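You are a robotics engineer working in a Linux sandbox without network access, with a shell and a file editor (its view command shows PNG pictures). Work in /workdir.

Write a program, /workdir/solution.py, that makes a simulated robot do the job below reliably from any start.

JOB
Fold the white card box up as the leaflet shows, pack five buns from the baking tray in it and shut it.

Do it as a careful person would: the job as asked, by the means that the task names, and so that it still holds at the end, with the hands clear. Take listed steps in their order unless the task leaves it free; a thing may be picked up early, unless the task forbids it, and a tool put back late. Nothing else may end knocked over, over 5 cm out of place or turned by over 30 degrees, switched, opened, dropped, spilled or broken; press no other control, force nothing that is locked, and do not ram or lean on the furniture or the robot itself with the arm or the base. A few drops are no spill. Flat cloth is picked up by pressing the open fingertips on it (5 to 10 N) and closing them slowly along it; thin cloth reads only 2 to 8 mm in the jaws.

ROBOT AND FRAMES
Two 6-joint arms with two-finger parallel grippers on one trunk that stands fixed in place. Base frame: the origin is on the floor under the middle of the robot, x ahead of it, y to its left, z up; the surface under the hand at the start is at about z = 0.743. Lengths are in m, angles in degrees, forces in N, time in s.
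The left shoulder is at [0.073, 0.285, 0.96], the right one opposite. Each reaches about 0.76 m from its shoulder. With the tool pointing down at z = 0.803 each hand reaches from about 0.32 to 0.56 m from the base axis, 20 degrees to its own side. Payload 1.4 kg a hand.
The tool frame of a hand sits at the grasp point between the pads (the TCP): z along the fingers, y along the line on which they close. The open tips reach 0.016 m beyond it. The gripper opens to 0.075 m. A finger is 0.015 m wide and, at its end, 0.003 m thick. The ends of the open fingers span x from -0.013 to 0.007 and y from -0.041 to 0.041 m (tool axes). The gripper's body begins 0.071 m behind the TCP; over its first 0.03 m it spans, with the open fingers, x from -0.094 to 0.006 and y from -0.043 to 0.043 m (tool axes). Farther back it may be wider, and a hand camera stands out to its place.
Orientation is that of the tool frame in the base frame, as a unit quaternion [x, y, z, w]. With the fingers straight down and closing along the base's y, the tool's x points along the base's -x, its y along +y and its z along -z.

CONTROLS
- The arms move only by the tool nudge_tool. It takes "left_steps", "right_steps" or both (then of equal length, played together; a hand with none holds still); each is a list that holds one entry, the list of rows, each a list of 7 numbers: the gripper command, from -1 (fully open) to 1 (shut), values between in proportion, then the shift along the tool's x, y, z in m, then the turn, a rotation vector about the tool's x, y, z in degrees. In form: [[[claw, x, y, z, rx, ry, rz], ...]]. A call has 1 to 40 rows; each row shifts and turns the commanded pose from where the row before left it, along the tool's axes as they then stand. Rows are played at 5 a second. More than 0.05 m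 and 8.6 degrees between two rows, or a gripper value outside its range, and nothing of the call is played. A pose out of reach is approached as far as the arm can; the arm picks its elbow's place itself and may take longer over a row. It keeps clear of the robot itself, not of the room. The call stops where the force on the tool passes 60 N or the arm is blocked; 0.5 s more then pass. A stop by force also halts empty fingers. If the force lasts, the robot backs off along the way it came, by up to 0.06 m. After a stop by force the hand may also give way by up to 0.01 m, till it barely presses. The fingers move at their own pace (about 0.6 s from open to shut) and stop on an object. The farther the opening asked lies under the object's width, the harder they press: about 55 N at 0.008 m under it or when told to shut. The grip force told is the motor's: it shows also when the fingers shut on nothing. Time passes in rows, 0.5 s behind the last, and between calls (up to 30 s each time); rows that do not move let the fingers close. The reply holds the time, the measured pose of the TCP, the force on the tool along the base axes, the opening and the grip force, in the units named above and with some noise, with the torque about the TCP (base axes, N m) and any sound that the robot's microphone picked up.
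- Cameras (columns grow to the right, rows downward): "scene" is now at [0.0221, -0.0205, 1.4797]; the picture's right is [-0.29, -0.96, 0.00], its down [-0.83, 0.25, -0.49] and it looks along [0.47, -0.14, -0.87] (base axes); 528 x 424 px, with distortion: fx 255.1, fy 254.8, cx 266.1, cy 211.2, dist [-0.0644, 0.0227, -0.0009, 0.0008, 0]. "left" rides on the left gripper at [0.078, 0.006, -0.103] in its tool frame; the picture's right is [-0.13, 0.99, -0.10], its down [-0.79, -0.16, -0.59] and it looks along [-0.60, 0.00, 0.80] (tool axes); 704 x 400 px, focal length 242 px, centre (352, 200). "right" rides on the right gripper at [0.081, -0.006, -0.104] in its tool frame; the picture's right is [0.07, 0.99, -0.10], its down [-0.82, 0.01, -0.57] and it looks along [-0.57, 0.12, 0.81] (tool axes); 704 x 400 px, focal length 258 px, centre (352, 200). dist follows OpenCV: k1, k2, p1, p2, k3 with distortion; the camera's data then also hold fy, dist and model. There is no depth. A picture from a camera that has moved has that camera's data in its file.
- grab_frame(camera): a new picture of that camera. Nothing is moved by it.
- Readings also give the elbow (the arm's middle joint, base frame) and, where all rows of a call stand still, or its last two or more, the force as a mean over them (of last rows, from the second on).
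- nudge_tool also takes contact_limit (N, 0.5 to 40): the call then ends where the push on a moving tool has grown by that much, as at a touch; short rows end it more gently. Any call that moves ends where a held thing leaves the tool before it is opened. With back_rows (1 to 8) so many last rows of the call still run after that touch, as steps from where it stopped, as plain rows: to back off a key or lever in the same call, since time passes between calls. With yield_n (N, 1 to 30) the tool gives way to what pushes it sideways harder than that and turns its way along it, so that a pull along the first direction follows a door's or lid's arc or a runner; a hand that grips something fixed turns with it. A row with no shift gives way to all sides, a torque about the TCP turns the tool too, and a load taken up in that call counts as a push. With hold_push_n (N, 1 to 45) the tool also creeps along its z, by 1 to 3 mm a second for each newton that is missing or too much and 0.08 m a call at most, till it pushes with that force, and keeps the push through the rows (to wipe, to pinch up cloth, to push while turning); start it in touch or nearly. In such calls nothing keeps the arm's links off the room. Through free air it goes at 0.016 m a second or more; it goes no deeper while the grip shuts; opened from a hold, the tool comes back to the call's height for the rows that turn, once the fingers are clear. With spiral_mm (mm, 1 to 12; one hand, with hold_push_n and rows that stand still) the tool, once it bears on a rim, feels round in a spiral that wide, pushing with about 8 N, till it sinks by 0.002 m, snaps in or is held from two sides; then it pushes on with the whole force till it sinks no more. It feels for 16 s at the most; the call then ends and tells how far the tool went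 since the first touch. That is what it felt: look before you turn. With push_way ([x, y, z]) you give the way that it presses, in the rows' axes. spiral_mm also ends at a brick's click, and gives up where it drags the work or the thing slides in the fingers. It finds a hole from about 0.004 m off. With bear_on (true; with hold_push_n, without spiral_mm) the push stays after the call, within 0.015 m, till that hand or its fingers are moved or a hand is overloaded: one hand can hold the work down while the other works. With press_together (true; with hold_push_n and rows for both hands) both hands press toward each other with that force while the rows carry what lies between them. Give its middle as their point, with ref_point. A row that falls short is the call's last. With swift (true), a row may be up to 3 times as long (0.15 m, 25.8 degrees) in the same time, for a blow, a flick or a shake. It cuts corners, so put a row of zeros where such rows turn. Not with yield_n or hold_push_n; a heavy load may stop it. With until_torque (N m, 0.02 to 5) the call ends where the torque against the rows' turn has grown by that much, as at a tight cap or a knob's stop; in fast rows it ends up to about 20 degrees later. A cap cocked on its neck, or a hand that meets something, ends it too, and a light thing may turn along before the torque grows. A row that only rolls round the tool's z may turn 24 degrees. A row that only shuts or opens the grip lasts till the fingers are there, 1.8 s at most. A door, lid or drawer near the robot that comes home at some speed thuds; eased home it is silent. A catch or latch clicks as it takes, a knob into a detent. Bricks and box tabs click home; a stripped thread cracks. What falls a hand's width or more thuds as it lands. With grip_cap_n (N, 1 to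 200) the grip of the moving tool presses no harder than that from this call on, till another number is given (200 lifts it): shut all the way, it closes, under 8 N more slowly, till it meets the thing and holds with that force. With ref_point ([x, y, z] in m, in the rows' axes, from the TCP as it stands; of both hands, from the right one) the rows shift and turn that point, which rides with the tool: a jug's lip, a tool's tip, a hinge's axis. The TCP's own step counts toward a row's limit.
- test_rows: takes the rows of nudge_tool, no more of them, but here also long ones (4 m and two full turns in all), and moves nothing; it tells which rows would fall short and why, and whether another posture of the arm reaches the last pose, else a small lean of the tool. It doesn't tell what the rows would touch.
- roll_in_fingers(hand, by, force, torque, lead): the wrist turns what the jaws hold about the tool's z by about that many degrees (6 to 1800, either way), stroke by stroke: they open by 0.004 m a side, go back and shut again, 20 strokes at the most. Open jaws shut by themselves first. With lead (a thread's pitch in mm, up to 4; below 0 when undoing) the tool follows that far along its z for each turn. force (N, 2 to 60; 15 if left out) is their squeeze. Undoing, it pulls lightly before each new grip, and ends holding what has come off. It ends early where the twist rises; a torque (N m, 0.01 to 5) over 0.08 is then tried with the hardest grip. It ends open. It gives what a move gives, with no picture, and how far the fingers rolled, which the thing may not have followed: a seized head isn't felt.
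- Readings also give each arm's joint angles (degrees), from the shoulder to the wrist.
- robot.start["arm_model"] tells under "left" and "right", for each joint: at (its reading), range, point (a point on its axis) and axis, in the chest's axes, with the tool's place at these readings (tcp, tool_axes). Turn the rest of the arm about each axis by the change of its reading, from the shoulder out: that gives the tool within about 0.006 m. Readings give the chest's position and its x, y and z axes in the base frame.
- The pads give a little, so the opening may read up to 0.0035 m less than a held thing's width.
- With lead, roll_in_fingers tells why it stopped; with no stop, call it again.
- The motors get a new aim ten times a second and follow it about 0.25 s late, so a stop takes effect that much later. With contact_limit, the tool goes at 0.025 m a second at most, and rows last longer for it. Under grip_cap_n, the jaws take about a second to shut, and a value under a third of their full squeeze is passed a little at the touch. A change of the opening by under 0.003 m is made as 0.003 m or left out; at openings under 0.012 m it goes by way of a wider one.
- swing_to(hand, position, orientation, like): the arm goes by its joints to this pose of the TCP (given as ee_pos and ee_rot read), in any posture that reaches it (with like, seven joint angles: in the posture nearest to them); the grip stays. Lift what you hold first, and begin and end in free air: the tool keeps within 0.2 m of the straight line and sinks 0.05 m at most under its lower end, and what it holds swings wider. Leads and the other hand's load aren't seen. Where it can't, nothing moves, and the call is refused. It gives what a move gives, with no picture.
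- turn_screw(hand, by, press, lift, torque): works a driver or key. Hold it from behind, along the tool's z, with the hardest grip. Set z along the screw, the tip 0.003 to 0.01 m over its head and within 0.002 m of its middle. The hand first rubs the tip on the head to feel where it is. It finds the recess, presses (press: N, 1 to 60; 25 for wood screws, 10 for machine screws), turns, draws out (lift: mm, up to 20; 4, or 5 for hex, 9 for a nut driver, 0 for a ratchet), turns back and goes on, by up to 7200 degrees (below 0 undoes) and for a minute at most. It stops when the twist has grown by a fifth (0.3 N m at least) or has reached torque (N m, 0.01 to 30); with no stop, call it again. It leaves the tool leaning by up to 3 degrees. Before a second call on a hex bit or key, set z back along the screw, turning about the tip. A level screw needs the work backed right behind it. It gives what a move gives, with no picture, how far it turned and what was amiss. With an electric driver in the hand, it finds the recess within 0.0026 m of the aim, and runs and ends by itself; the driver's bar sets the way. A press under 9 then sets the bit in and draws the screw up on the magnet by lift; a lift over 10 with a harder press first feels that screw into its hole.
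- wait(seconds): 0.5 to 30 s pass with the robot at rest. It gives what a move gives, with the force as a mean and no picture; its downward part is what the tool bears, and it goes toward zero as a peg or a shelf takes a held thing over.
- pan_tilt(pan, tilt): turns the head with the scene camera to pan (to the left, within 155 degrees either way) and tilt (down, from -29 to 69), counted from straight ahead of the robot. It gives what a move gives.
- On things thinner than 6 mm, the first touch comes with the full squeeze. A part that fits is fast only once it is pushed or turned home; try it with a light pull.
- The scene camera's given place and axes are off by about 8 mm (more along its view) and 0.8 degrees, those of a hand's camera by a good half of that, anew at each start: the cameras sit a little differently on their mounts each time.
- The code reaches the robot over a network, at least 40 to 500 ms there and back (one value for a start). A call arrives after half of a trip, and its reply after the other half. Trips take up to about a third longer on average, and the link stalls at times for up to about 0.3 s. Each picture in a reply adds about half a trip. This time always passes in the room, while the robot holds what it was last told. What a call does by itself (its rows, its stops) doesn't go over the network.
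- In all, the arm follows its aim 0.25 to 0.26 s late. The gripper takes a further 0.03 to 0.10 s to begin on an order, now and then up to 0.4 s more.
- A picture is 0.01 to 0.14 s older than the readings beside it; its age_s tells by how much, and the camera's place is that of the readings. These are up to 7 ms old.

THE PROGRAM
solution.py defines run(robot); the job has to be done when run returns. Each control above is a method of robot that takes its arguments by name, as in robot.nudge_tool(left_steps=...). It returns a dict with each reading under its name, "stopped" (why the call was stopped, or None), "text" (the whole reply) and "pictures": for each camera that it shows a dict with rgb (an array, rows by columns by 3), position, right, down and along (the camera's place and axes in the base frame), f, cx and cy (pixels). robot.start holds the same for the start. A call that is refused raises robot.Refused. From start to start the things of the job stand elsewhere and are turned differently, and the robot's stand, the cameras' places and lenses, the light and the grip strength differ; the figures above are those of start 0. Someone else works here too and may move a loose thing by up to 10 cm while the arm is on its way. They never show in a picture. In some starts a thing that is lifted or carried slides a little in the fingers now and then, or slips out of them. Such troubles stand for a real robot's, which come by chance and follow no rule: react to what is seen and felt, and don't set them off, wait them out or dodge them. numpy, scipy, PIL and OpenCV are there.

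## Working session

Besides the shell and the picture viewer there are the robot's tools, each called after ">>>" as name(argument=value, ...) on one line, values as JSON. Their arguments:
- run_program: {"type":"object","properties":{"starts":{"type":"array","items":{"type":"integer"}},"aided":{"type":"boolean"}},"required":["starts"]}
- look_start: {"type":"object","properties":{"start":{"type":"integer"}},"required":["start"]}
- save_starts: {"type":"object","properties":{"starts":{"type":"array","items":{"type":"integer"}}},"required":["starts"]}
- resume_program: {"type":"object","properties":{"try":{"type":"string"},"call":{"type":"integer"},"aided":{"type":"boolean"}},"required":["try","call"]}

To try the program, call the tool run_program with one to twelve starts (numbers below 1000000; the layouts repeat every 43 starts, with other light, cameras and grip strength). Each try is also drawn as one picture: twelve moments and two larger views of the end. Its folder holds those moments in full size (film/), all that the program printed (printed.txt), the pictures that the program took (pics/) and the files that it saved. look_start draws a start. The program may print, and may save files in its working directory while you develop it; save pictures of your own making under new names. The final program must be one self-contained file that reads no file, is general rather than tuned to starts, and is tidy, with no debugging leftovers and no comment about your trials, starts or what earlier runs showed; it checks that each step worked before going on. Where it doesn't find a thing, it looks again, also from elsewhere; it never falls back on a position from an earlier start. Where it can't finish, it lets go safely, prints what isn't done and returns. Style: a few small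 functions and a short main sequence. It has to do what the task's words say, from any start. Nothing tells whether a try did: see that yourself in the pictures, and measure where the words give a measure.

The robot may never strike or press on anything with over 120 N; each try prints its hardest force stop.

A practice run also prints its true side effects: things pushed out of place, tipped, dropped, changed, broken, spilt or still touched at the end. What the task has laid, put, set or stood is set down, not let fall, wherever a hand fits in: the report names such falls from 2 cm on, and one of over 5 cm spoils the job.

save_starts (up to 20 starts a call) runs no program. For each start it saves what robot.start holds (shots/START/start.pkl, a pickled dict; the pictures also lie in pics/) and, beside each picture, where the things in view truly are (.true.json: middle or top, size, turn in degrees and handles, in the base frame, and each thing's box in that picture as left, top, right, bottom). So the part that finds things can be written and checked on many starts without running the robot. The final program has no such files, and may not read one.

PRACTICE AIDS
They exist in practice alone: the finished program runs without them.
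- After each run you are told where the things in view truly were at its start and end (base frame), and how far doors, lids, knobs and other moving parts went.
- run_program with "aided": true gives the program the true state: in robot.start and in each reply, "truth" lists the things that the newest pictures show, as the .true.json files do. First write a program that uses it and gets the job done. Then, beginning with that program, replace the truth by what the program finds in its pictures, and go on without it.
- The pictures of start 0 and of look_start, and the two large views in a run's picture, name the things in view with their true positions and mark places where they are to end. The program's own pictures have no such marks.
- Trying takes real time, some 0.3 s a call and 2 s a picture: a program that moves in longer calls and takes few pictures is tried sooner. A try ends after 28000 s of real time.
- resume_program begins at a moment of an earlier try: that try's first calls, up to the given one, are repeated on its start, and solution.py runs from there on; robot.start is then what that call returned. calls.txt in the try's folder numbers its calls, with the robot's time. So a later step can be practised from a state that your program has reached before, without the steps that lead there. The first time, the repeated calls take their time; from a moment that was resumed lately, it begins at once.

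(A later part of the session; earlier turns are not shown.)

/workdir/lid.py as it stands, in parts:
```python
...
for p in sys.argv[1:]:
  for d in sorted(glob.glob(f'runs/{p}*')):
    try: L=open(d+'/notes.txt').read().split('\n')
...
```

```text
truly, at the end (base frame, m): white card box middle [0.389, 0.158, 0.75], turned -10.0 degrees; bun middle [0.44, 0.213, 0.765], turned -139.0 degrees; white card box inside top [0.389, 0.16, 0.751], turned -10.0 degrees; bun middle [0.369, 0.226, 0.765], turned 59.0 degrees; bun middle [0.392, 0.167, 0.765], turned -141.0 degrees; bun middle [0.345, 0.117, 0.765], turned 18.0 degrees; white card box left back ear middle [0.341, 0.261, 0.774], turned to 89.9 degrees (shut 90.0, open 0.0); white card box back wall middle [0.405, 0.254, 0.774], turned to 87.9 degrees (shut 90.0, open 0.0); white card box left lid wing middle [0.304, 0.177, 0.776], turned to 90.5 degrees (shut 90.0, open 0.0); white card box left side middle [0.298, 0.173, 0.774], turned to 89.5 degrees (shut 90.0, open 0.0); white card box right back ear middle [0.467, 0.239, 0.774], turned to 90.0 degrees (shut 90.0, open 0.0); white card box lid middle [0.39, 0.165, 0.795], turned to 94.2 degrees (shut 90.0, open 0.0)
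truly, parts that move: white card box left front ear turns from 90 (shut) to 0 (open) degrees: -0 at the start, -17.6 to 142.8 on the way, 89.6 at the end; white card box left side turns from 90 (shut) to 0 (open) degrees: 0 at the start, 0 to 142.6 on the way, 89.5 at the end; white card box wall top turns from 90 (shut) to 0 (open) degrees: -0 at the start, -0.1 to 83.8 on the way, 81.5 at the end; white card box front wall turns from 90 (shut) to 0 (open) degrees: -0 at the start, -1.1 to 90.6 on the way, 89.5 at the end; white card box inner wall turns from 90 (shut) to 0 (open) degrees: 0 at the start, 0 to 144.4 on the way, 97.6 at the end; white card box left back ear turns from 90 (shut) to 0 (open) degrees: 0 at the start, -17.6 to 151.7 on the way, 89.9 at the end; white card box right front ear turns from 90 (shut) to 0 (open) degrees: -0 at the start, -17.1 to 141 on the way, 89.6 at the end; white card box back wall turns from 90 (shut) to 0 (open) degrees: -0 at the start, -0.3 to 90.6 on the way, 87.9 at the end

start 124: the program ran to its end; ended at 2079 s after 1661 calls; force stops 0; side effects: none; picture: runs/107_start124/film.png
truly, at the start (base frame, m): white card box middle [0.452, 0.233, 0.739], turned 16.0 degrees; bun middle [0.38, -0.156, 0.755], turned 142.0 degrees; white card box inside top [0.452, 0.235, 0.74], turned 16.0 degrees; bun middle [0.372, -0.06, 0.755], turned -32.0 degrees; bun middle [0.406, -0.251, 0.755], turned 128.0 degrees; bun middle [0.328, -0.226, 0.755], turned -98.0 degrees; bun middle [0.447, -0.108, 0.755], turned -22.0 degrees; white card box left side middle [0.34, 0.202, 0.739], turned to 0.0 degrees (shut 90.0, open 0.0); baking tray middle [0.382, -0.166, 0.742], turned 165.0 degrees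; white card box left front ear middle [0.374, 0.084, 0.739], turned to -0.0 degrees (shut 90.0, open 0.0); white card box front wall middle [0.485, 0.117, 0.739], turned to -0.0 degrees (shut 90.0, open 0.0); white card box left back ear middle [0.308, 0.318, 0.739], turned to 0.0 degrees (shut 90.0, open 0.0); white card box wall top middle [0.493, 0.09, 0.739], turned to -0.0 degrees (shut 90.0, open 0.0); white card box inner wall middle [0.5, 0.063, 0.739], turned to 0.0 degrees (shut 90.0, open 0.0); white card box back wall middle [0.419, 0.35, 0.739], turned to -0.0 degrees (shut 90.0, open 0.0); white card box right side middle [0.564, 0.265, 0.739], turned to 0.0 degrees (shut 90.0, open 0.0)
truly, at the end (base frame, m): white card box middle [0.386, 0.133, 0.739], turned -9.0 degrees; bun middle [0.435, 0.186, 0.754], turned -124.0 degrees; white card box inside top [0.386, 0.134, 0.74], turned -9.0 degrees; bun middle [0.362, 0.199, 0.754], turned 79.0 degrees; bun middle [0.42, 0.08, 0.754], turned 27.0 degrees; bun middle [0.346, 0.096, 0.754], turned 68.0 degrees; white card box left back ear middle [0.337, 0.235, 0.764], turned to 89.4 degrees (shut 90.0, open 0.0); white card box back wall middle [0.401, 0.229, 0.764], turned to 87.5 degrees (shut 90.0, open 0.0); white card box left lid wing middle [0.301, 0.151, 0.766], turned to 92.8 degrees (shut 90.0, open 0.0); white card box left side middle [0.295, 0.147, 0.764], turned to 89.6 degrees (shut 90.0, open 0.0); white card box right back ear middle [0.464, 0.215, 0.764], turned to 89.4 degrees (shut 90.0, open 0.0); white card box lid middle [0.387, 0.14, 0.785], turned to 94.3 degrees (shut 90.0, open 0.0); baking tray middle [0.382, -0.166, 0.742], turned 165.0 degrees
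truly, parts that move: white card box left side turns from 90 (shut) to 0 (open) degrees: 0 at the start, 0 to 141.6 on the way, 89.6 at the end; white card box left front ear turns from 90 (shut) to 0 (open) degrees: -0 at the start, -14.6 to 142.8 on the way, 89.6 at the end; white card box front wall turns from 90 (shut) to 0 (open) degrees: -0 at the start, -1.6 to 90.6 on the way, 89.5 at the end; white card box left back ear turns from 90 (shut) to 0 (open) degrees: 0 at the start, -14.6 to 150.7 on the way, 89.4 at the end; white card box wall top turns from 90 (shut) to 0 (open) degrees: -0 at the start, -0.1 to 80.7 on the way, 78.5 at the end; white card box inner wall turns from 90 (shut) to 0 (open) degrees: 0 at the start, 0 to 141.4 on the way, 100.5 at the end; white card box back wall turns from 90 (shut) to 0 (open) degrees: -0 at the start, -1.5 to 90.5 on the way, 87.5 at the end; white card box right side turns from 90 (shut) to 0 (open) degrees: 0 at the start, 0 to 141.7 on the way, 89.6 at the end

start 125: the program ran to its end; ended at 1846 s after 1360 calls; force stops 0; side effects: concha broken; picture: runs/107_start125/film.png
truly, at the start (base frame, m): white card box middle [0.383, 0.194, 0.735], turned 2.0 degrees; bun middle [0.378, -0.14, 0.751], turned -46.0 degrees; white card box inside top [0.383, 0.195, 0.736], turned 2.0 degrees; bun middle [0.468, -0.082, 0.751], turned 117.0 degrees; bun middle [0.307, -0.12, 0.751], turned 58.0 degrees; bun middle [0.325, -0.193, 0.751], turned 177.0 degrees; bun middle [0.489, -0.185, 0.751], turned 130.0 degrees; white card box left front ear middle [0.27, 0.068, 0.735], turned to -0.0 degrees (shut 90.0, open 0.0); white card box front wall middle [0.386, 0.073, 0.735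], turned to -0.0 degrees (shut 90.0, open 0.0); white card box wall top middle [0.387, 0.045, 0.735], turned to -0.0 degrees (shut 90.0, open 0.0); white card box left side middle [0.266, 0.191, 0.735], turned to 0.0 degrees (shut 90.0, open 0.0); white card box inner wall middle [0.387, 0.017, 0.735], turned to 0.0 degrees (shut 90.0, open 0.0); baking tray middle [0.397, -0.142, 0.738], turned -84.0 degrees; white card box right front ear middle [0.502, 0.074, 0.735], turned to -0.0 degrees (shut 90.0, open 0.0); white card box right side middle [0.499, 0.197, 0.735], turned to 0.0 degrees (shut 90.0, open 0.0); white card box left back ear middle [0.263, 0.311, 0.735], turned to 0.0 degrees (shut 90.0, open 0.0)
truly, at the end (base frame, m): white card box middle [0.399, 0.139, 0.735], turned -8.0 degrees; bun middle [0.445, 0.197, 0.75], turned 108.0 degrees; white card box inside top [0.399, 0.14, 0.736], turned -8.0 degrees; bun middle [0.377, 0.209, 0.75], turned -91.0 degrees; bun middle [0.357, 0.103, 0.75], turned 172.0 degrees; white card box left back ear middle [0.349, 0.24, 0.759], turned to 89.4 degrees (shut 90.0, open 0.0); white card box back wall middle [0.413, 0.235, 0.759], turned to 87.5 degrees (shut 90.0, open 0.0); white card box left lid wing middle [0.312, 0.156, 0.761], turned to 87.9 degrees (shut 90.0, open 0.0); white card box left side middle [0.308, 0.152, 0.759], turned to 89.6 degrees (shut 90.0, open 0.0); white card box right back ear middle [0.476, 0.222, 0.759], turned to 89.5 degrees (shut 90.0, open 0.0); white card box lid middle [0.4, 0.146, 0.78], turned to 94.5 degrees (shut 90.0, open 0.0); clay flower middle [0.533, 0.767, 0.762], turned -91.0 degrees
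truly, parts that move: white card box left front ear turns from 90 (shut) to 0 (open) degrees: -0 at the start, -18.6 to 141 on the way, 89.6 at the end; white card box front wall turns from 90 (shut) to 0 (open) degrees: -0 at the start, -2.8 to 90.6 on the way, 89.4 at the end; white card box wall top turns from 90 (shut) to 0 (open) degrees: -0 at the start, -0.1 to 88.9 on the way, 86.4 at the end; white card box left side turns from 90 (shut) to 0 (open) degrees: 0 at the start, 0 to 142.8 on the way, 89.6 at the end; white card box inner wall turns from 90 (shut) to 0 (open) degrees: 0 at the start, 0 to 142.8 on the way, 92.8 at the end; white card box right front ear turns from 90 (shut) to 0 (open) degrees: -0 at the start, -12.3 to 141.7 on the way, 89.6 at the end; white card box right side turns from 90 (shut) to 0 (open) degrees: 0 at the start, 0 to 140.4 on the way, 89.6 at the end; white card box left back ear turns from 90 (shut) to 0 (open) degrees: 0 at the start, -18.5 to 151 on the way, 89.4 at the end

start 126: the program ran to its end; ended at 1898 s after 1339 calls; force stops 0; side effects: none; picture: runs/107_start126/film.png
truly, at the start (base frame, m): white card box middle [0.422, 0.095, 0.732], turned 20.0 degrees; bun middle [0.436, -0.266, 0.748], turned -34.0 degrees; white card box inside top [0.421, 0.097, 0.733], turned 20.0 degrees; bun middle [0.529, -0.222, 0.748], turned -153.0 degrees; bun middle [0.438, -0.165, 0.748], turned 58.0 degrees; bun middle [0.595, -0.179, 0.748], turned 91.0 degrees; bun middle [0.615, -0.26, 0.748], turned -107.0 degrees; white card box left side middle [0.312, 0.055, 0.732], turned to 0.0 degrees (shut 90.0, open 0.0); white card box left back ear middle [0.271, 0.169, 0.732],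 turned to 0.0 degrees (shut 90.0, open 0.0); white card box left front ear middle [0.354, -0.06, 0.732], turned to -0.0 degrees (shut 90.0, open 0.0); white card box back wall middle [0.38, 0.209, 0.732], turned to -0.0 degrees (shut 90.0, open 0.0); white card box front wall middle [0.463, -0.019, 0.732], turned to -0.0 degrees (shut 90.0, open 0.0); white card box wall top middle [0.473, -0.045, 0.732], turned to -0.0 degrees (shut 90.0, open 0.0); white card box inner wall middle [0.482, -0.071, 0.732], turned to 0.0 degrees (shut 90.0, open 0.0); white card box left lid wing middle [0.24, 0.285, 0.732], turned to 0.0 degrees (shut 90.0, open 0.0); white card box right side middle [0.531, 0.135, 0.732], turned to 0.0 degrees (shut 90.0, open 0.0)
truly, at the end (base frame, m): white card box middle [0.377, 0.138, 0.732], turned -10.0 degrees; bun middle [0.425, 0.189, 0.747], turned -112.0 degrees; white card box inside top [0.377, 0.14, 0.733], turned -10.0 degrees; bun middle [0.353, 0.206, 0.747], turned 15.0 degrees; bun middle [0.411, 0.092, 0.747], turned 131.0 degrees; bun middle [0.338, 0.101, 0.747], turned -25.0 degrees; white card box left back ear middle [0.33, 0.241, 0.756], turned to 89.4 degrees (shut 90.0, open 0.0); white card box back wall middle [0.394, 0.234, 0.756], turned to 87.6 degrees (shut 90.0, open 0.0); white card box left lid wing middle [0.292, 0.158, 0.758], turned to 91.2 degrees (shut 90.0, open 0.0); white card box right back ear middle [0.456, 0.219, 0.756], turned to 89.4 degrees (shut 90.0, open 0.0); white card box left side middle [0.286, 0.154, 0.756], turned to 89.6 degrees (shut 90.0, open 0.0); white card box lid middle [0.378, 0.145, 0.778], turned to 94.3 degrees (shut 90.0, open 0.0)
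truly, parts that move: white card box left side turns from 90 (shut) to 0 (open) degrees: 0 at the start, 0 to 142.8 on the way, 89.6 at the end; white card box left back ear turns from 90 (shut) to 0 (open) degrees: 0 at the start, -18.4 to 150.3 on the way, 89.4 at the end; white card box left front ear turns from 90 (shut) to 0 (open) degrees: -0 at the start, -18.5 to 143.2 on the way, 89.6 at the end; white card box back wall turns from 90 (shut) to 0 (open) degrees: -0 at the start, -0.8 to 90.5 on the way, 87.6 at the end; white card box front wall turns from 90 (shut) to 0 (open) degrees: -0 at the start, -2.3 to 90.6 on the way, 89.5 at the end; white card box wall top turns from 90 (shut) to 0 (open) degrees: -0 at the start, -0.1 to 84.9 on the way, 82.8 at the end; white card box inner wall turns from 90 (shut) to 0 (open) degrees: 0 at the start, 0 to 144.9 on the way, 96.3 at the end; white card box left lid wing turns from 90 (shut) to 0 (open) degrees: 0 at the start, 0 to 160.8 on the way, 91.2 at the end
Trying to crease the front: the box is not to be seen.

start 127: the program ran to its end; ended at 1921 s after 1380 calls; force stops 0; side effects: none; picture: runs/107_start127/film.png
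truly, at the start (base frame, m): white card box middle [0.299, 0.17, 0.735], turned 0.0 degrees; bun middle [0.286, -0.212, 0.751], turned 48.0 degrees; white card box inside top [0.299, 0.172, 0.737], turned 0.0 degrees; bun middle [0.287, -0.129, 0.751], turned 138.0 degrees; bun middle [0.384, -0.173, 0.751], turned 43.0 degrees; bun middle [0.458, -0.125, 0.751], turned 85.0 degrees; bun middle [0.476, -0.201, 0.751], turned -114.0 degrees; baking tray middle [0.375, -0.18, 0.739], turned 91.0 degrees; white card box front wall middle [0.3, 0.049, 0.735], turned to -0.0 degrees (shut 90.0, open 0.0); white card box wall top middle [0.3, 0.021, 0.735], turned to -0.0 degrees (shut 90.0, open 0.0); white card box right side middle [0.415, 0.17, 0.735], turned to 0.0 degrees (shut 90.0, open 0.0); white card box right front ear middle [0.416, 0.048, 0.735], turned to -0.0 degrees (shut 90.0, open 0.0); white card box inner wall middle [0.3, -0.007, 0.735], turned to 0.0 degrees (shut 90.0, open 0.0); white card box left side middle [0.183, 0.17, 0.735], turned to 0.0 degrees (shut 90.0, open 0.0); white card box left front ear middle [0.184, 0.047, 0.735], turned to -0.0 degrees (shut 90.0, open 0.0); white card box back wall middle [0.299, 0.291, 0.735], turned to -0.0 degrees (shut 90.0, open 0.0)
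truly, at the end (base frame, m): white card box middle [0.385, 0.125, 0.735], turned -9.0 degrees; bun middle [0.434, 0.181, 0.75], turned -27.0 degrees; white card box inside top [0.385, 0.127, 0.737], turned -9.0 degrees; bun middle [0.366, 0.197, 0.75], turned 57.0 degrees; white card box left back ear middle [0.336, 0.228, 0.76], turned to 89.6 degrees (shut 90.0, open 0.0); white card box back wall middle [0.4, 0.221, 0.76], turned to 89.9 degrees (shut 90.0, open 0.0); clay flower middle [0.424, 0.809, 0.762], turned -86.0 degrees; white card box left lid wing middle [0.301, 0.141, 0.762], turned to 94.5 degrees (shut 90.0, open 0.0); white card box right back ear middle [0.463, 0.207, 0.76], turned to 89.6 degrees (shut 90.0, open 0.0); white card box left side middle [0.294, 0.14, 0.76], turned to 89.4 degrees (shut 90.0, open 0.0); baking tray middle [0.375, -0.18, 0.739], turned 91.0 degrees; white card box lid middle [0.386, 0.13, 0.781], turned to 92.1 degrees (shut 90.0, open 0.0)
truly, parts that move: white card box front wall turns from 90 (shut) to 0 (open) degrees: -0 at the start, -1.5 to 90.6 on the way, 89.5 at the end; white card box wall top turns from 90 (shut) to 0 (open) degrees: -0 at the start, -0.1 to 80.6 on the way, 78.9 at the end; white card box right side turns from 90 (shut) to 0 (open) degrees: 0 at the start, 0 to 143 on the way, 89.4 at the end; white card box right front ear turns from 90 (shut) to 0 (open) degrees: -0 at the start, -19.7 to 142 on the way, 89.6 at the end; white card box inner wall turns from 90 (shut) to 0 (open) degrees: 0 at the start, 0 to 144 on the way, 100.1 at the end; white card box left side turns from 90 (shut) to 0 (open) degrees: 0 at the start, 0 to 141.5 on the way, 89.4 at the end; white card box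 left front ear turns from 90 (shut) to 0 (open) degrees: -0 at the start, -14.6 to 141.1 on the way, 89.6 at the end; white card box back wall turns from 90 (shut) to 0 (open) degrees: -0 at the start, -0.8 to 90.5 on the way, 89.9 at the end

start 128: the program ran to its end; ended at 1937 s after 1378 calls; force stops 0; side effects: none; picture: runs/107_start128/film.png
truly, at the start (base frame, m): white card box middle [0.447, 0.217, 0.74], turned -6.0 degrees; bun middle [0.391, -0.046, 0.757], turned 5.0 degrees; white card box inside top [0.448, 0.219, 0.742], turned -6.0 degrees; bun middle [0.383, -0.123, 0.757], turned -128.0 degrees; bun middle [0.448, -0.125, 0.757], turned 142.0 degrees; bun middle [0.531, -0.054, 0.757], turned 33.0 degrees; bun middle [0.528, -0.144, 0.757], turned -125.0 degrees; white card box left front ear middle [0.319, 0.107, 0.74], turned to -0.0 degrees (shut 90.0, open 0.0); white card box left side middle [0.332, 0.229, 0.74], turned to 0.0 degrees (shut 90.0, open 0.0); white card box front wall middle [0.435, 0.096, 0.74], turned to -0.0 degrees (shut 90.0, open 0.0); white card box wall top middle [0.432, 0.068, 0.74], turned to -0.0 degrees (shut 90.0, open 0.0); white card box inner wall middle [0.429, 0.041, 0.74], turned to 0.0 degrees (shut 90.0, open 0.0); baking tray middle [0.458, -0.102, 0.744], turned -94.0 degrees; white card box left back ear middle [0.345, 0.349, 0.74], turned to 0.0 degrees (shut 90.0, open 0.0); white card box right front ear middle [0.55, 0.083, 0.74], turned to -0.0 degrees (shut 90.0, open 0.0); white card box back wall middle [0.46, 0.337, 0.74], turned to -0.0 degrees (shut 90.0, open 0.0)
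truly, at the end (base frame, m): white card box middle [0.402, 0.129, 0.74], turned -14.0 degrees; bun middle [0.462, 0.18, 0.756], turned 171.0 degrees; white card box inside top [0.402, 0.131, 0.742], turned -14.0 degrees; bun middle [0.39, 0.198, 0.756], turned -49.0 degrees; bun middle [0.435, 0.081, 0.756], turned -13.0 degrees; bun middle [0.366, 0.094, 0.756], turned 81.0 degrees; white card box left back ear middle [0.363, 0.235, 0.765], turned to 89.4 degrees (shut 90.0, open 0.0); white card box back wall middle [0.426, 0.224, 0.765], turned to 87.5 degrees (shut 90.0, open 0.0); white card box left lid wing middle [0.32, 0.154, 0.769], turned to 93.5 degrees (shut 90.0, open 0.0); white card box left side middle [0.313, 0.152, 0.765], turned to 89.4 degrees (shut 90.0, open 0.0); white card box right back ear middle [0.487, 0.204, 0.765], turned to 89.4 degrees (shut 90.0, open 0.0); white card box lid middle [0.404, 0.136, 0.788], turned to 93.1 degrees (shut 90.0, open 0.0)
truly, parts that move: white card box left front ear turns from 90 (shut) to 0 (open) degrees: -0 at the start, -19.3 to 142.6 on the way, 89.6 at the end; white card box left side turns from 90 (shut) to 0 (open) degrees: 0 at the start, 0 to 143 on the way, 89.4 at the end; white card box front wall turns from 90 (shut) to 0 (open) degrees: -0 at the start, -3.7 to 90.6 on the way, 89.5 at the end; white card box wall top turns from 90 (shut) to 0 (open) degrees: -0 at the start, -0.2 to 80.6 on the way, 78.7 at the end; white card box inner wall turns from 90 (shut) to 0 (open) degrees: 0 at the start, 0 to 143.9 on the way, 100.3 at the end; white card box left back ear turns from 90 (shut) to 0 (open) degrees: 0 at the start, -19.3 to 153 on the way, 89.4 at the end; white card box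 right front ear turns from 90 (shut) to 0 (open) degrees: -0 at the start, -22.4 to 141.2 on the way, 89.6 at the end; white card box back wall turns from 90 (shut) to 0 (open) degrees: -0 at the start, -0.8 to 90.5 on the way, 87.5 at the end
Trying to crease the front: the box is not to be seen.
```

```bash
cd /workdir && mkdir -p old/r107 && cp core.py see.py fold.py buns.py job.py dev.py solution.py old/r107/ && ls runs/107_start128 runs/107_start128/film && ls runs/107_start128/pics | tail -12 && tail -5 runs/107_start128/calls.txt | cut -c1-400
```

```text
runs/107_start128:
calls.txt
film
film.png
pics
printed.txt
solution.py

runs/107_start128/film:
00_0s.png
01_69s.png
02_192s.png
03_401s.png
04_703s.png
05_929s.png
06_1413s.png
07_1605s.png
08_1719s.png
09_1780s.png
10_1916s.png
11_1937s.png
952_left.json
952_left.png
969_left.json
969_left.png
972_left.json
972_left.png
975_left.json
975_left.png
995_left.json
995_left.png
998_left.json
998_left.png
1374 1925.3 s test_rows
1375 1928.8 s nudge_tool
1376 1929.1 s grab_frame
1377 1929.9 s test_rows
1378 1937.3 s nudge_tool
```

```bash
cd /workdir && cat > ends.py <<'E'
# ends.py PREFIX: per try the packed box and the shut box (head camera), and the last hand picture
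import sys,glob,json,cv2,numpy as np,os,re
rows=[]
for d in sorted(sum((glob.glob(f'runs/{p}*') for p in sys.argv[1:]),[])):
    P=sorted(glob.glob(d+'/pics/*.png'),key=lambda f:int(os.path.basename(f).split('_')[0]))
    S=[f for f in P if 'scene' in f];R=[f for f in P if 'right' in f]
    def crop(f):
        return cv2.resize(cv2.imread(f)[160:290,165:295],(225,225),interpolation=cv2.INTER_CUBIC)
    n=lambda f:int(os.path.basename(f).split('_')[0])
    packed=[f for f in S if n(f)<n(S[-1])-60][-1]
    im=np.hstack([crop(packed),crop(S[-1]),cv2.resize(cv2.imread(R[-1])[:330,90:614],(357,225),interpolation=cv2.INTER_AREA)])
    cv2.putText(im,d.split('start')[1],(4,16),0,.6,(0,255,255),2);rows.append(im)
rows+=[rows[0]*0]*(len(rows)%2)
cv2.imwrite('v/a.png',np.vstack([np.hstack(rows[i:i+2]) for i in range(0,len(rows),2)]))
E
python3 ends.py 107
```

```text
(no output)
```

View /workdir/v/a.png

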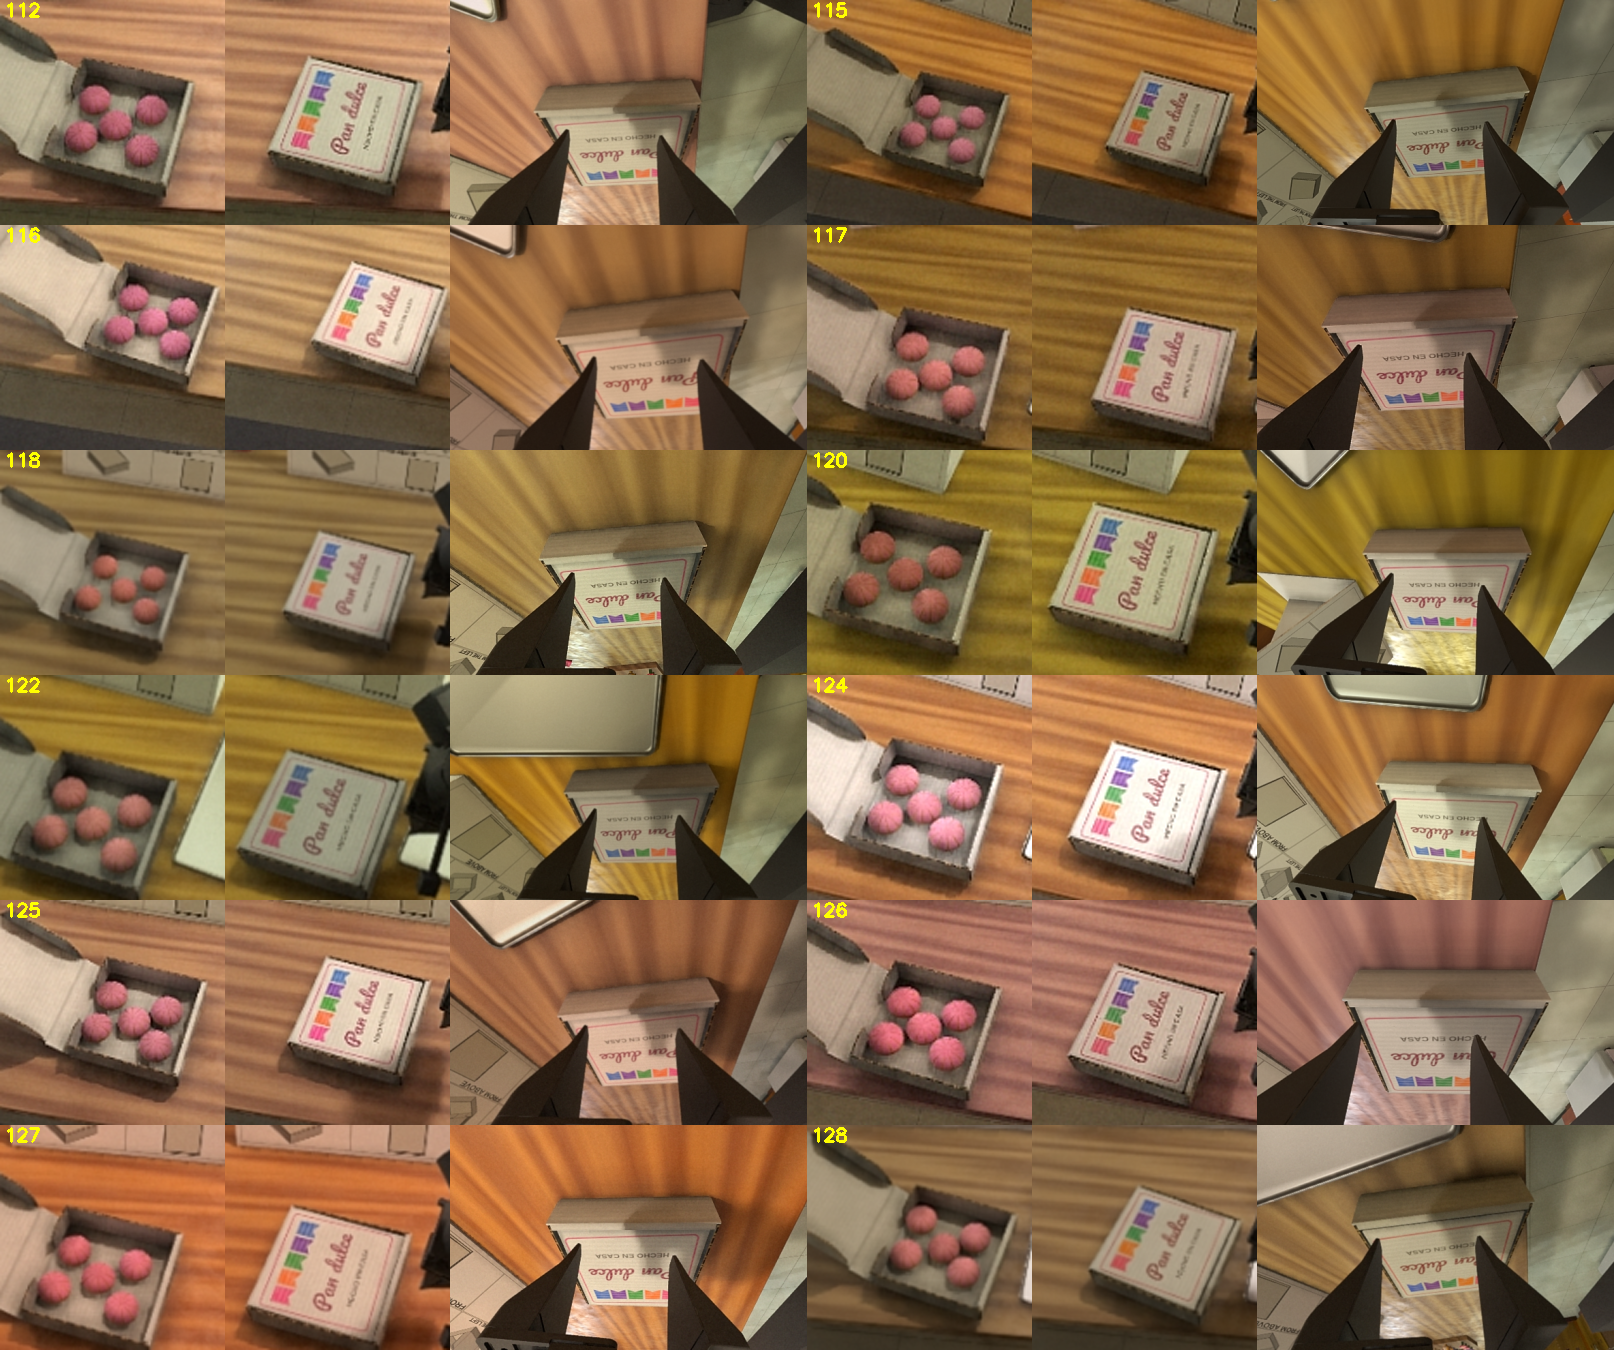

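View /workdir/runs/107_start128/film.png

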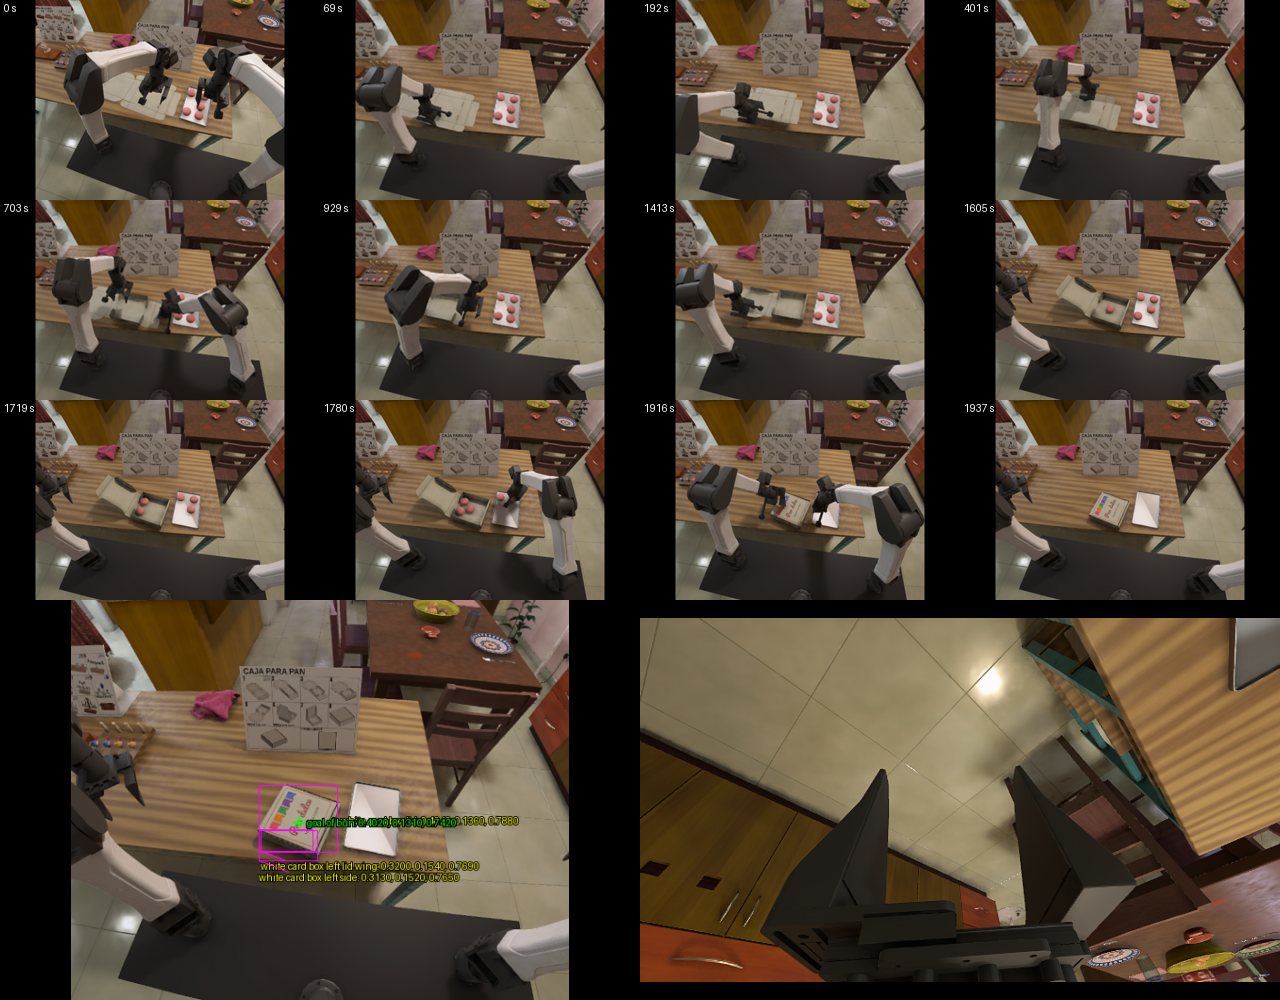

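```bash
cd /workdir && d=runs/107_start125; ls $d/pics | grep png | sort -n | tail -48 | tr '\n' ' '; grep -v test_rows $d/calls.txt | awk '$1>1070 && $1<1275 {printf "%s:%s%s ", $1,$2,substr($4,1,1); for(i=5;i<=NF;i++) printf "%s ",$i}'
```

```text
1034_left.png 1037_left.png 1063_left.png 1066_left.png 1069_left.png 1094_left.png 1097_left.png 1101_left.png 1120_left.png 1123_left.png 1126_left.png 1145_left.png 1148_left.png 1155_left.png 1163_left.png 1202_scene.png 1203_scene.png 1206_right.png 1209_right.png 1214_scene.png 1221_scene.png 1224_left.png 1227_left.png 1238_scene.png 1241_right.png 1244_right.png 1249_scene.png 1256_scene.png 1259_left.png 1262_left.png 1273_scene.png 1276_right.png 1279_right.png 1284_scene.png 1291_scene.png 1294_right.png 1297_right.png 1302_scene.png 1309_scene.png 1312_right.png 1315_right.png 1320_scene.png 1327_scene.png 1330_right.png 1411_scene.png 1414_scene.png 1417_scene.png 1420_right.png 1071:1388.7n 1073:1390.3n 1075:1391.9n 1077:1393.5n 1079:1397.9n 1081:1399.7n 1083:1402.6n 1084:1402.9g 1086:1405.6n 1087:1405.8g 1089:1412.1n 1091:1416.3n 1093:1418.5n 1094:1418.8g 1096:1424.8n 1098:1432.6n 1100:1435.5n 1101:1435.7g 1103:1443.3n 1105:1444.9n 1107:1446.5n 1109:1448.1n 1111:1449.7n 1113:1451.3n 1115:1452.9n 1117:1454.5n 1119:1456.1n 1121:1457.7n 1123:1459.3n 1125:1460.9n 1127:1462.5n 1129:1464.3n 1131:1465.9n 1133:1469.1n 1135:1470.9n 1137:1478.5n 1139:1481.5n 1140:1481.7g 1141:1482.7g 1143:1487.7n 1144:1487.9g 1146:1490.9n 1147:1491.1g 1149:1499.5n 1151:1501.6n 1152:1501.8g 1154:1508.4n 1156:1511.2n 1158:1520.2n 1159:1520.5g 1161:1525.5n 1162:1525.8g 1164:1527.7n 1165:1528.0g 1167:1536.2n 1169:1538.2n 1171:1543.0n 1173:1545.8n 1175:1553.8n 1176:1554.1g 1178:1559.5n 1179:1559.7g 1181:1563.7n 1182:1564.0g 1184:1572.8n 1186:1575.5n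 1187:1575.7g 1189:1583.2n 1191:1586.0n 1193:1595.1n 1194:1595.3g 1196:1600.3n 1197:1600.6g 1199:1603.9n 1200:1604.2g 1202:1612.5n 1204:1614.5n 1206:1620.5n 1208:1623.3n 1210:1631.3n 1211:1631.5g 1213:1636.5n 1214:1636.8g 1216:1639.5n 1217:1639.8g 1219:1647.9n 1221:1649.9n 1222:1650.1g 1224:1659.5n 1226:1662.3n 1228:1671.3n 1229:1671.6g 1231:1677.2n 1232:1677.4g 1234:1680.0n 1235:1680.2g 1237:1688.7n 1239:1690.7n 1240:1690.9g 1242:1700.3n 1244:1703.1n 1246:1711.8n 1247:1712.0g 1249:1718.2n 1250:1718.5g 1252:1720.4n 1253:1720.6g 1255:1729.4n 1257:1731.4n 1258:1731.7g 1260:1739.3n 1262:1742.1n 1264:1751.1n 1265:1751.4g 1267:1759.0n 1268:1759.2g 1270:1764.1n 1272:1768.2n 1274:1769.5n 
```

```bash
cd /workdir && for r in 100 101 102 103; do d=$(ls -d runs/${r}_* | head -1); echo "== $d"; grep -n -A12 'for aside, height in' $d/solution.py | cut -c1-170; grep -n '^GENTLE' $d/solution.py; done; python3 - <<'E'
import pickle
log=pickle.load(open('runs/102_start46/log.pkl','rb'))
k=0
for l in log:
    st=pickle.loads(l['state'])
    if l['call']=='nudge_tool' and 1000*l['right_gripper_width']<60:
        print(st['n'],l['t'],round(st['right']['width'],1),l['right_gripper_width'],l['right_grasp_force'],l['stopped']);k+=1
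        if k>34:break
E
```

```text
== runs/100_start46
1004:    for aside, height in (0, 45), (0, 15), (16, 13), (10, 13), (10, 0):
1005-        arm.to(shift(z=height) @ hold @ shift(0, aside * side), 64, step=7, rows=3)
1006-    arm.to(rows=2).to(width=0, rows=12).go(GENTLE)
1007-    return arm.aim
1008-
1009-
1010-def move_bun(arm, box, bun, seat, seated):
1011-    """Set a bun down on its seat, or back in its place if it creeps in the fingers or the way is barred."""
1012-    inside = beyond_walls(box, bun) < 0
1013-    hold, rise = take_bun(arm, box, bun, 4 if inside else 20), 38 if inside else 70
1014-    lean, heading, width = math.degrees(math.asin(hold[Z, X])), twist(box.pose)[5], arm.opening()
1015-    down = hand_on(arm, box, carry(box.pose, [*seat, 15]), 62, seated, (heading + 90, heading - 90), lean, rise)
1016-    down = inv(box.pose) @ shift(z=1 + 22 * abs(down[Z, X] - hold[Z, X])) @ down
927:GENTLE, SNUG = 3.5, 4.5  # N
== runs/101_start0
1016:    for aside, height in (0, 45), (0, 15), (24, 13), (12, 13), (12, 0):
1017-        arm.to(shift(z=height) @ hold @ shift(0, aside * side), 70, step=7, rows=3)
1018-    arm.to(rows=2).to(width=0, rows=13).go(GENTLE)
1019-    return arm.aim
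1020-
1021-
1022-def move_bun(arm, box, bun, seat, seated):
1023-    """Set a bun down on its seat, or back in its place if it creeps in the fingers or the way is barred."""
1024-    inside = beyond_walls(box, bun) < 0
1025-    hold, rise = take_bun(arm, box, bun, 4 if inside else 20), 38 if inside else 70
1026-    lean, heading, width = math.degrees(math.asin(hold[Z, X])), twist(box.pose)[5], arm.opening()
1027-    down = hand_on(arm, box, carry(box.pose, [*seat, 15]), 62, seated, (heading + 90, heading - 90), lean, rise)
1028-    down = inv(box.pose) @ shift(z=1 + 22 * abs(down[Z, X] - hold[Z, X])) @ down
937:GENTLE = 3.5  # N
== runs/102_start0
1031:    for aside, height in (0, 45), (0, 15), (24, 13), (12, 13), (12, 0):
1032-        arm.to(shift(z=height) @ hold @ shift(0, aside * side), 70, step=7, rows=3)
1033-    for width in 70, 66, 62, 58, 54:
1034-        arm.to(width=width)
1035-    arm.to().go()
1036-    close_on_bun(arm)
1037-    return arm.aim
1038-
1039-
1040-def move_bun(arm, box, bun, seat, seated):
1041-    """Set a bun down on its seat, or back in its place if it creeps in the fingers or the way is barred."""
1042-    inside = beyond_walls(box, bun) < 0
1043-    hold, rise = take_bun(arm, box, bun, 4 if inside else 20), 38 if inside else 70
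== runs/103_start0
1023:    for aside, height in (0, 45), (0, 15), (24, 13), (12, 13), (12, 0):
1024-        arm.to(shift(z=height) @ hold @ shift(0, aside * side), 70, step=7, rows=3)
1025-    arm.to(rows=2).to(width=0, rows=13).go(GENTLE)
1026-    return arm.aim
1027-
1028-
1029-def move_bun(arm, box, bun, seat, seated):
1030-    """Set a bun down on its seat, or back in its place if it creeps in the fingers or the way is barred."""
1031-    inside = beyond_walls(box, bun) < 0
1032-    hold, rise = take_bun(arm, box, bun, 4 if inside else 20), 38 if inside else 70
1033-    lean, heading, width = math.degrees(math.asin(hold[Z, X])), twist(box.pose)[5], arm.opening()
1034-    down = hand_on(arm, box, carry(box.pose, [*seat, 15]), 62, seated, (heading + 90, heading - 90), lean, rise)
1035-    down = inv(box.pose) @ shift(z=1 + 22 * abs(down[Z, X] - hold[Z, X])) @ down
944:GENTLE = 3.5  # N
26 54.6 54 0.0544 1.4 None
28 57.2 49.2 0.0493 1.6 None
30 58.7 44.8 0.0428 4.4 stopped in row 3 (right hand): the held thing left the tool; the commanded pose is now the measured one
38 73.5 54 0.0541 0.2 None
40 75.2 47.8 0.0469 1.1 stopped in row 2 (right hand): the held thing left the tool; the commanded pose is now the measured one
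48 89.1 54 0.0541 0.4 None
50 90.9 48.0 0.0479 1.2 None
52 92.9 43.0 0.0428 1.3 None
54 95.8 38.1 0.0381 0.1 stopped in row 3 (right hand): the held thing left the tool; the commanded pose is now the measured one
62 109.6 54 0.0541 0.5 None
64 111.2 48.1 0.0469 2.2 stopped in row 1 (right hand): the held thing left the tool; the commanded pose is now the measured one
72 125.0 54 0.0541 0.8 None
74 127.1 48.5 0.0486 1.0 None
76 129.1 43.2 0.0435 2.1 None
78 131.1 39.4 0.0401 0.8 None
80 132.6 33.9 0.0326 4.8 stopped in row 2 (right hand): the held thing left the tool; the commanded pose is now the measured one
88 148.8 54 0.0537 0.1 None
90 150.3 47.6 0.0459 1.6 stopped in row 3 (right hand): the held thing left the tool; the commanded pose is now the measured one
98 165.5 54 0.0541 0.4 None
100 167.0 48.0 0.0466 1.7 stopped in row 1 (right hand): the held thing left the tool; the commanded pose is now the measured one
108 181.3 54 0.0537 0.0 None
110 183.4 47.5 0.0476 0.1 None
112 185.1 41.1 0.0408 1.0 stopped in row 3 (right hand): the held thing left the tool; the commanded pose is now the measured one
120 199.7 54 0.0537 0.0 None
122 202.3 47.5 0.0391 6.5 None
124 203.9 47.5 0.0473 0.8 None
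126 205.9 42.0 0.0411 3.4 None
128 208.0 38.8 0.0388 1.0 stopped in row 2 (right hand): the held thing left the tool; the commanded pose is now the measured one
130 210.8 55 0.0547 0.0 None
138 224.9 54 0.0541 0.1 None
140 226.9 47.6 0.0479 0.1 None
142 228.8 41.2 0.0411 0.3 None
144 230.2 35.1 0.0323 7.0 stopped in row 3 (right hand): the held thing left the tool; the commanded pose is now the measured one
152 245.8 54 0.0541 0.1 None
154 247.5 47.6 0.0462 1.4 stopped in row 2 (right hand): the held thing left the tool; the commanded pose is now the measured one
```

```bash
cd /workdir && grep -A16 'def close_on_bun' runs/102_start0/solution.py; grep -A32 '    def go' runs/102_start0/solution.py | grep -n 'grip'; python3 - <<'E'
import glob,re
for f in sorted(glob.glob('runs/105*/notes.txt'))[:3]:
    print(f)
    for c in ('1.6','2.2','2.8','3.5'):
        print(c,*[l.split()[4] for l in open(f) if l.startswith('@@') and l.split()[2]==c])
E
```

```text
def close_on_bun(arm):
    """Close step by step till the bun is held snugly."""
    while arm.grip() < SNUG - 1.5:
        if arm.width < 32:
            arm.fail("has no bun in its fingers")
        arm.to(width=arm.width - max(3.2, (SNUG - arm.grip()) / SPRING), rows=3).go()


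def take_bun(arm, box, bun, lean):
    """Ease the bun that is nearest to this place off the tray's rim, and close the fingers gently on its base."""
    others, view = [], None
    for count in range(5):
        hold = hand_on(arm, box, bun, 76, others, range(-180, 180, 10), lean, 76, view)
        arm.travel(arm.over(hold, box.level(68)), box.level(68 if count else 140)).to().go()
        view = glance(arm)
        buns = sorted(find_buns(view, box), key=lambda other: norm(other - bun))
        if not buns:
1:    def go(self, grip=200):
2:        """Play what is queued, squeezing with at most `grip` N."""
17:            self.reply = self.robot.nudge_tool(**{self.side + "_steps": [rows]}, grip_cap_n=grip)
runs/105_start0/notes.txt
1.6 44.9/0.4 38.6/2.4 36.0/4.7 38.9/1.8 37.3/3.3 45.5/2.6 45.9/2.6 47.2/2.6 45.5/2.0 43.9/1.9 43.9/2.4 45.9/2.5 46.5/2.1 45.5/1.8
2.2 38.6/2.4 39.3/1.9 38.3/2.5 37.6/2.4 36.0/4.7 45.9/2.3 41.9/2.4 42.9/3.0 43.6/2.4 42.6/2.1 41.3/2.1 45.9/2.3 45.5/2.6 42.9/1.9
2.8 43.9/2.5 38.0/2.5 35.3/5.3 38.3/3.0 39.6/3.7 42.6/2.5 45.2/2.2 46.5/2.8 45.2/2.7 39.9/3.7 43.2/2.5 45.2/2.5 45.5/2.9
3.5 35.3/5.4 37.0/3.0 35.0/5.8 37.3/3.0 45.2/2.5 41.3/2.7 42.9/2.8 45.2/2.3 41.3/2.7 41.6/2.1 44.6/2.6 42.2/2.8 41.3/2.4
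runs/105_start43/notes.txt
1.6 45.1/0.6 45.1/2.0 40.6/2.1 43.7/1.6 44.1/1.8 45.5/2.4 40.9/2.8 45.1/1.7 42.3/2.4 43.7/1.6 45.1/2.1 45.8/1.0 44.8/0.8 42.0/2.2 44.8/2.0 42.3/3.2 44.1/1.5 42.0/2.9
2.2 41.6/2.0 41.6/1.6 45.1/2.3 44.1/2.0 41.6/1.8 45.8/1.9 42.3/2.2 41.6/2.3 41.6/2.4 42.3/2.1 41.3/2.4 40.9/3.0 41.6/3.0 41.3/3.1 40.3/5.0 44.4/1.6 42.7/2.4 43.4/2.1
2.8 42.0/2.3 41.6/2.4 43.7/1.8 41.6/2.4 41.3/2.6 42.0/1.7 42.0/2.5 42.0/2.1 45.1/2.2 43.7/1.9 42.3/1.8 41.6/3.2 46.2/2.8 44.4/2.2 43.7/2.1 41.6/3.5 39.9/5.2 43.0/2.0
3.5 40.9/2.6 39.5/3.5 40.3/2.8 39.5/3.2 45.8/2.5 40.9/2.7 38.5/6.2 41.6/2.4 40.3/3.3 41.6/2.1 41.3/2.6 40.3/3.3 40.3/3.5 43.4/3.1 40.3/5.1 39.5/5.4 42.3/2.6 42.0/3.2
runs/105_start46/notes.txt
1.6 47.6/1.7 46.2/0.9 45.2/1.1 44.5/2.4 44.9/1.8 44.2/2.4 44.5/1.6 43.5/1.4 44.9/1.7 45.2/1.8 48.3/0.6 36.4/3.3 36.4/3.3 32.3/5.5 47.3/1.6 45.2/2.2 47.3/1.3 45.9/1.4
2.2 47.3/1.5 45.6/2.2 44.9/1.4 40.1/6.1 44.2/2.2 44.2/1.8 43.2/2.5 43.5/1.9 43.5/2.0 44.2/3.5 46.2/2.4 39.1/1.6 38.8/1.7 34.3/2.3 45.2/1.6 44.9/2.1 45.6/2.0 42.2/3.9
2.8 45.9/1.4 43.5/3.2 41.5/4.4 44.5/1.9 43.2/3.4 42.2/3.1 40.5/4.7 41.5/3.2 39.8/5.0 44.9/2.9 36.0/5.7 38.4/2.3 35.4/4.5 44.2/3.5 43.2/3.1 44.9/2.1 43.5/3.1 42.5/3.7
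3.5 41.1/5.3 40.8/5.7 41.8/3.9 43.5/2.1 40.8/5.6 39.8/5.1 39.4/5.1 40.8/3.9 42.5/2.0 43.9/3.2 34.7/6.3 37.4/2.5 32.6/6.2 43.2/4.3 44.2/2.4 42.8/2.6 42.2/4.5 42.2/4.1
```

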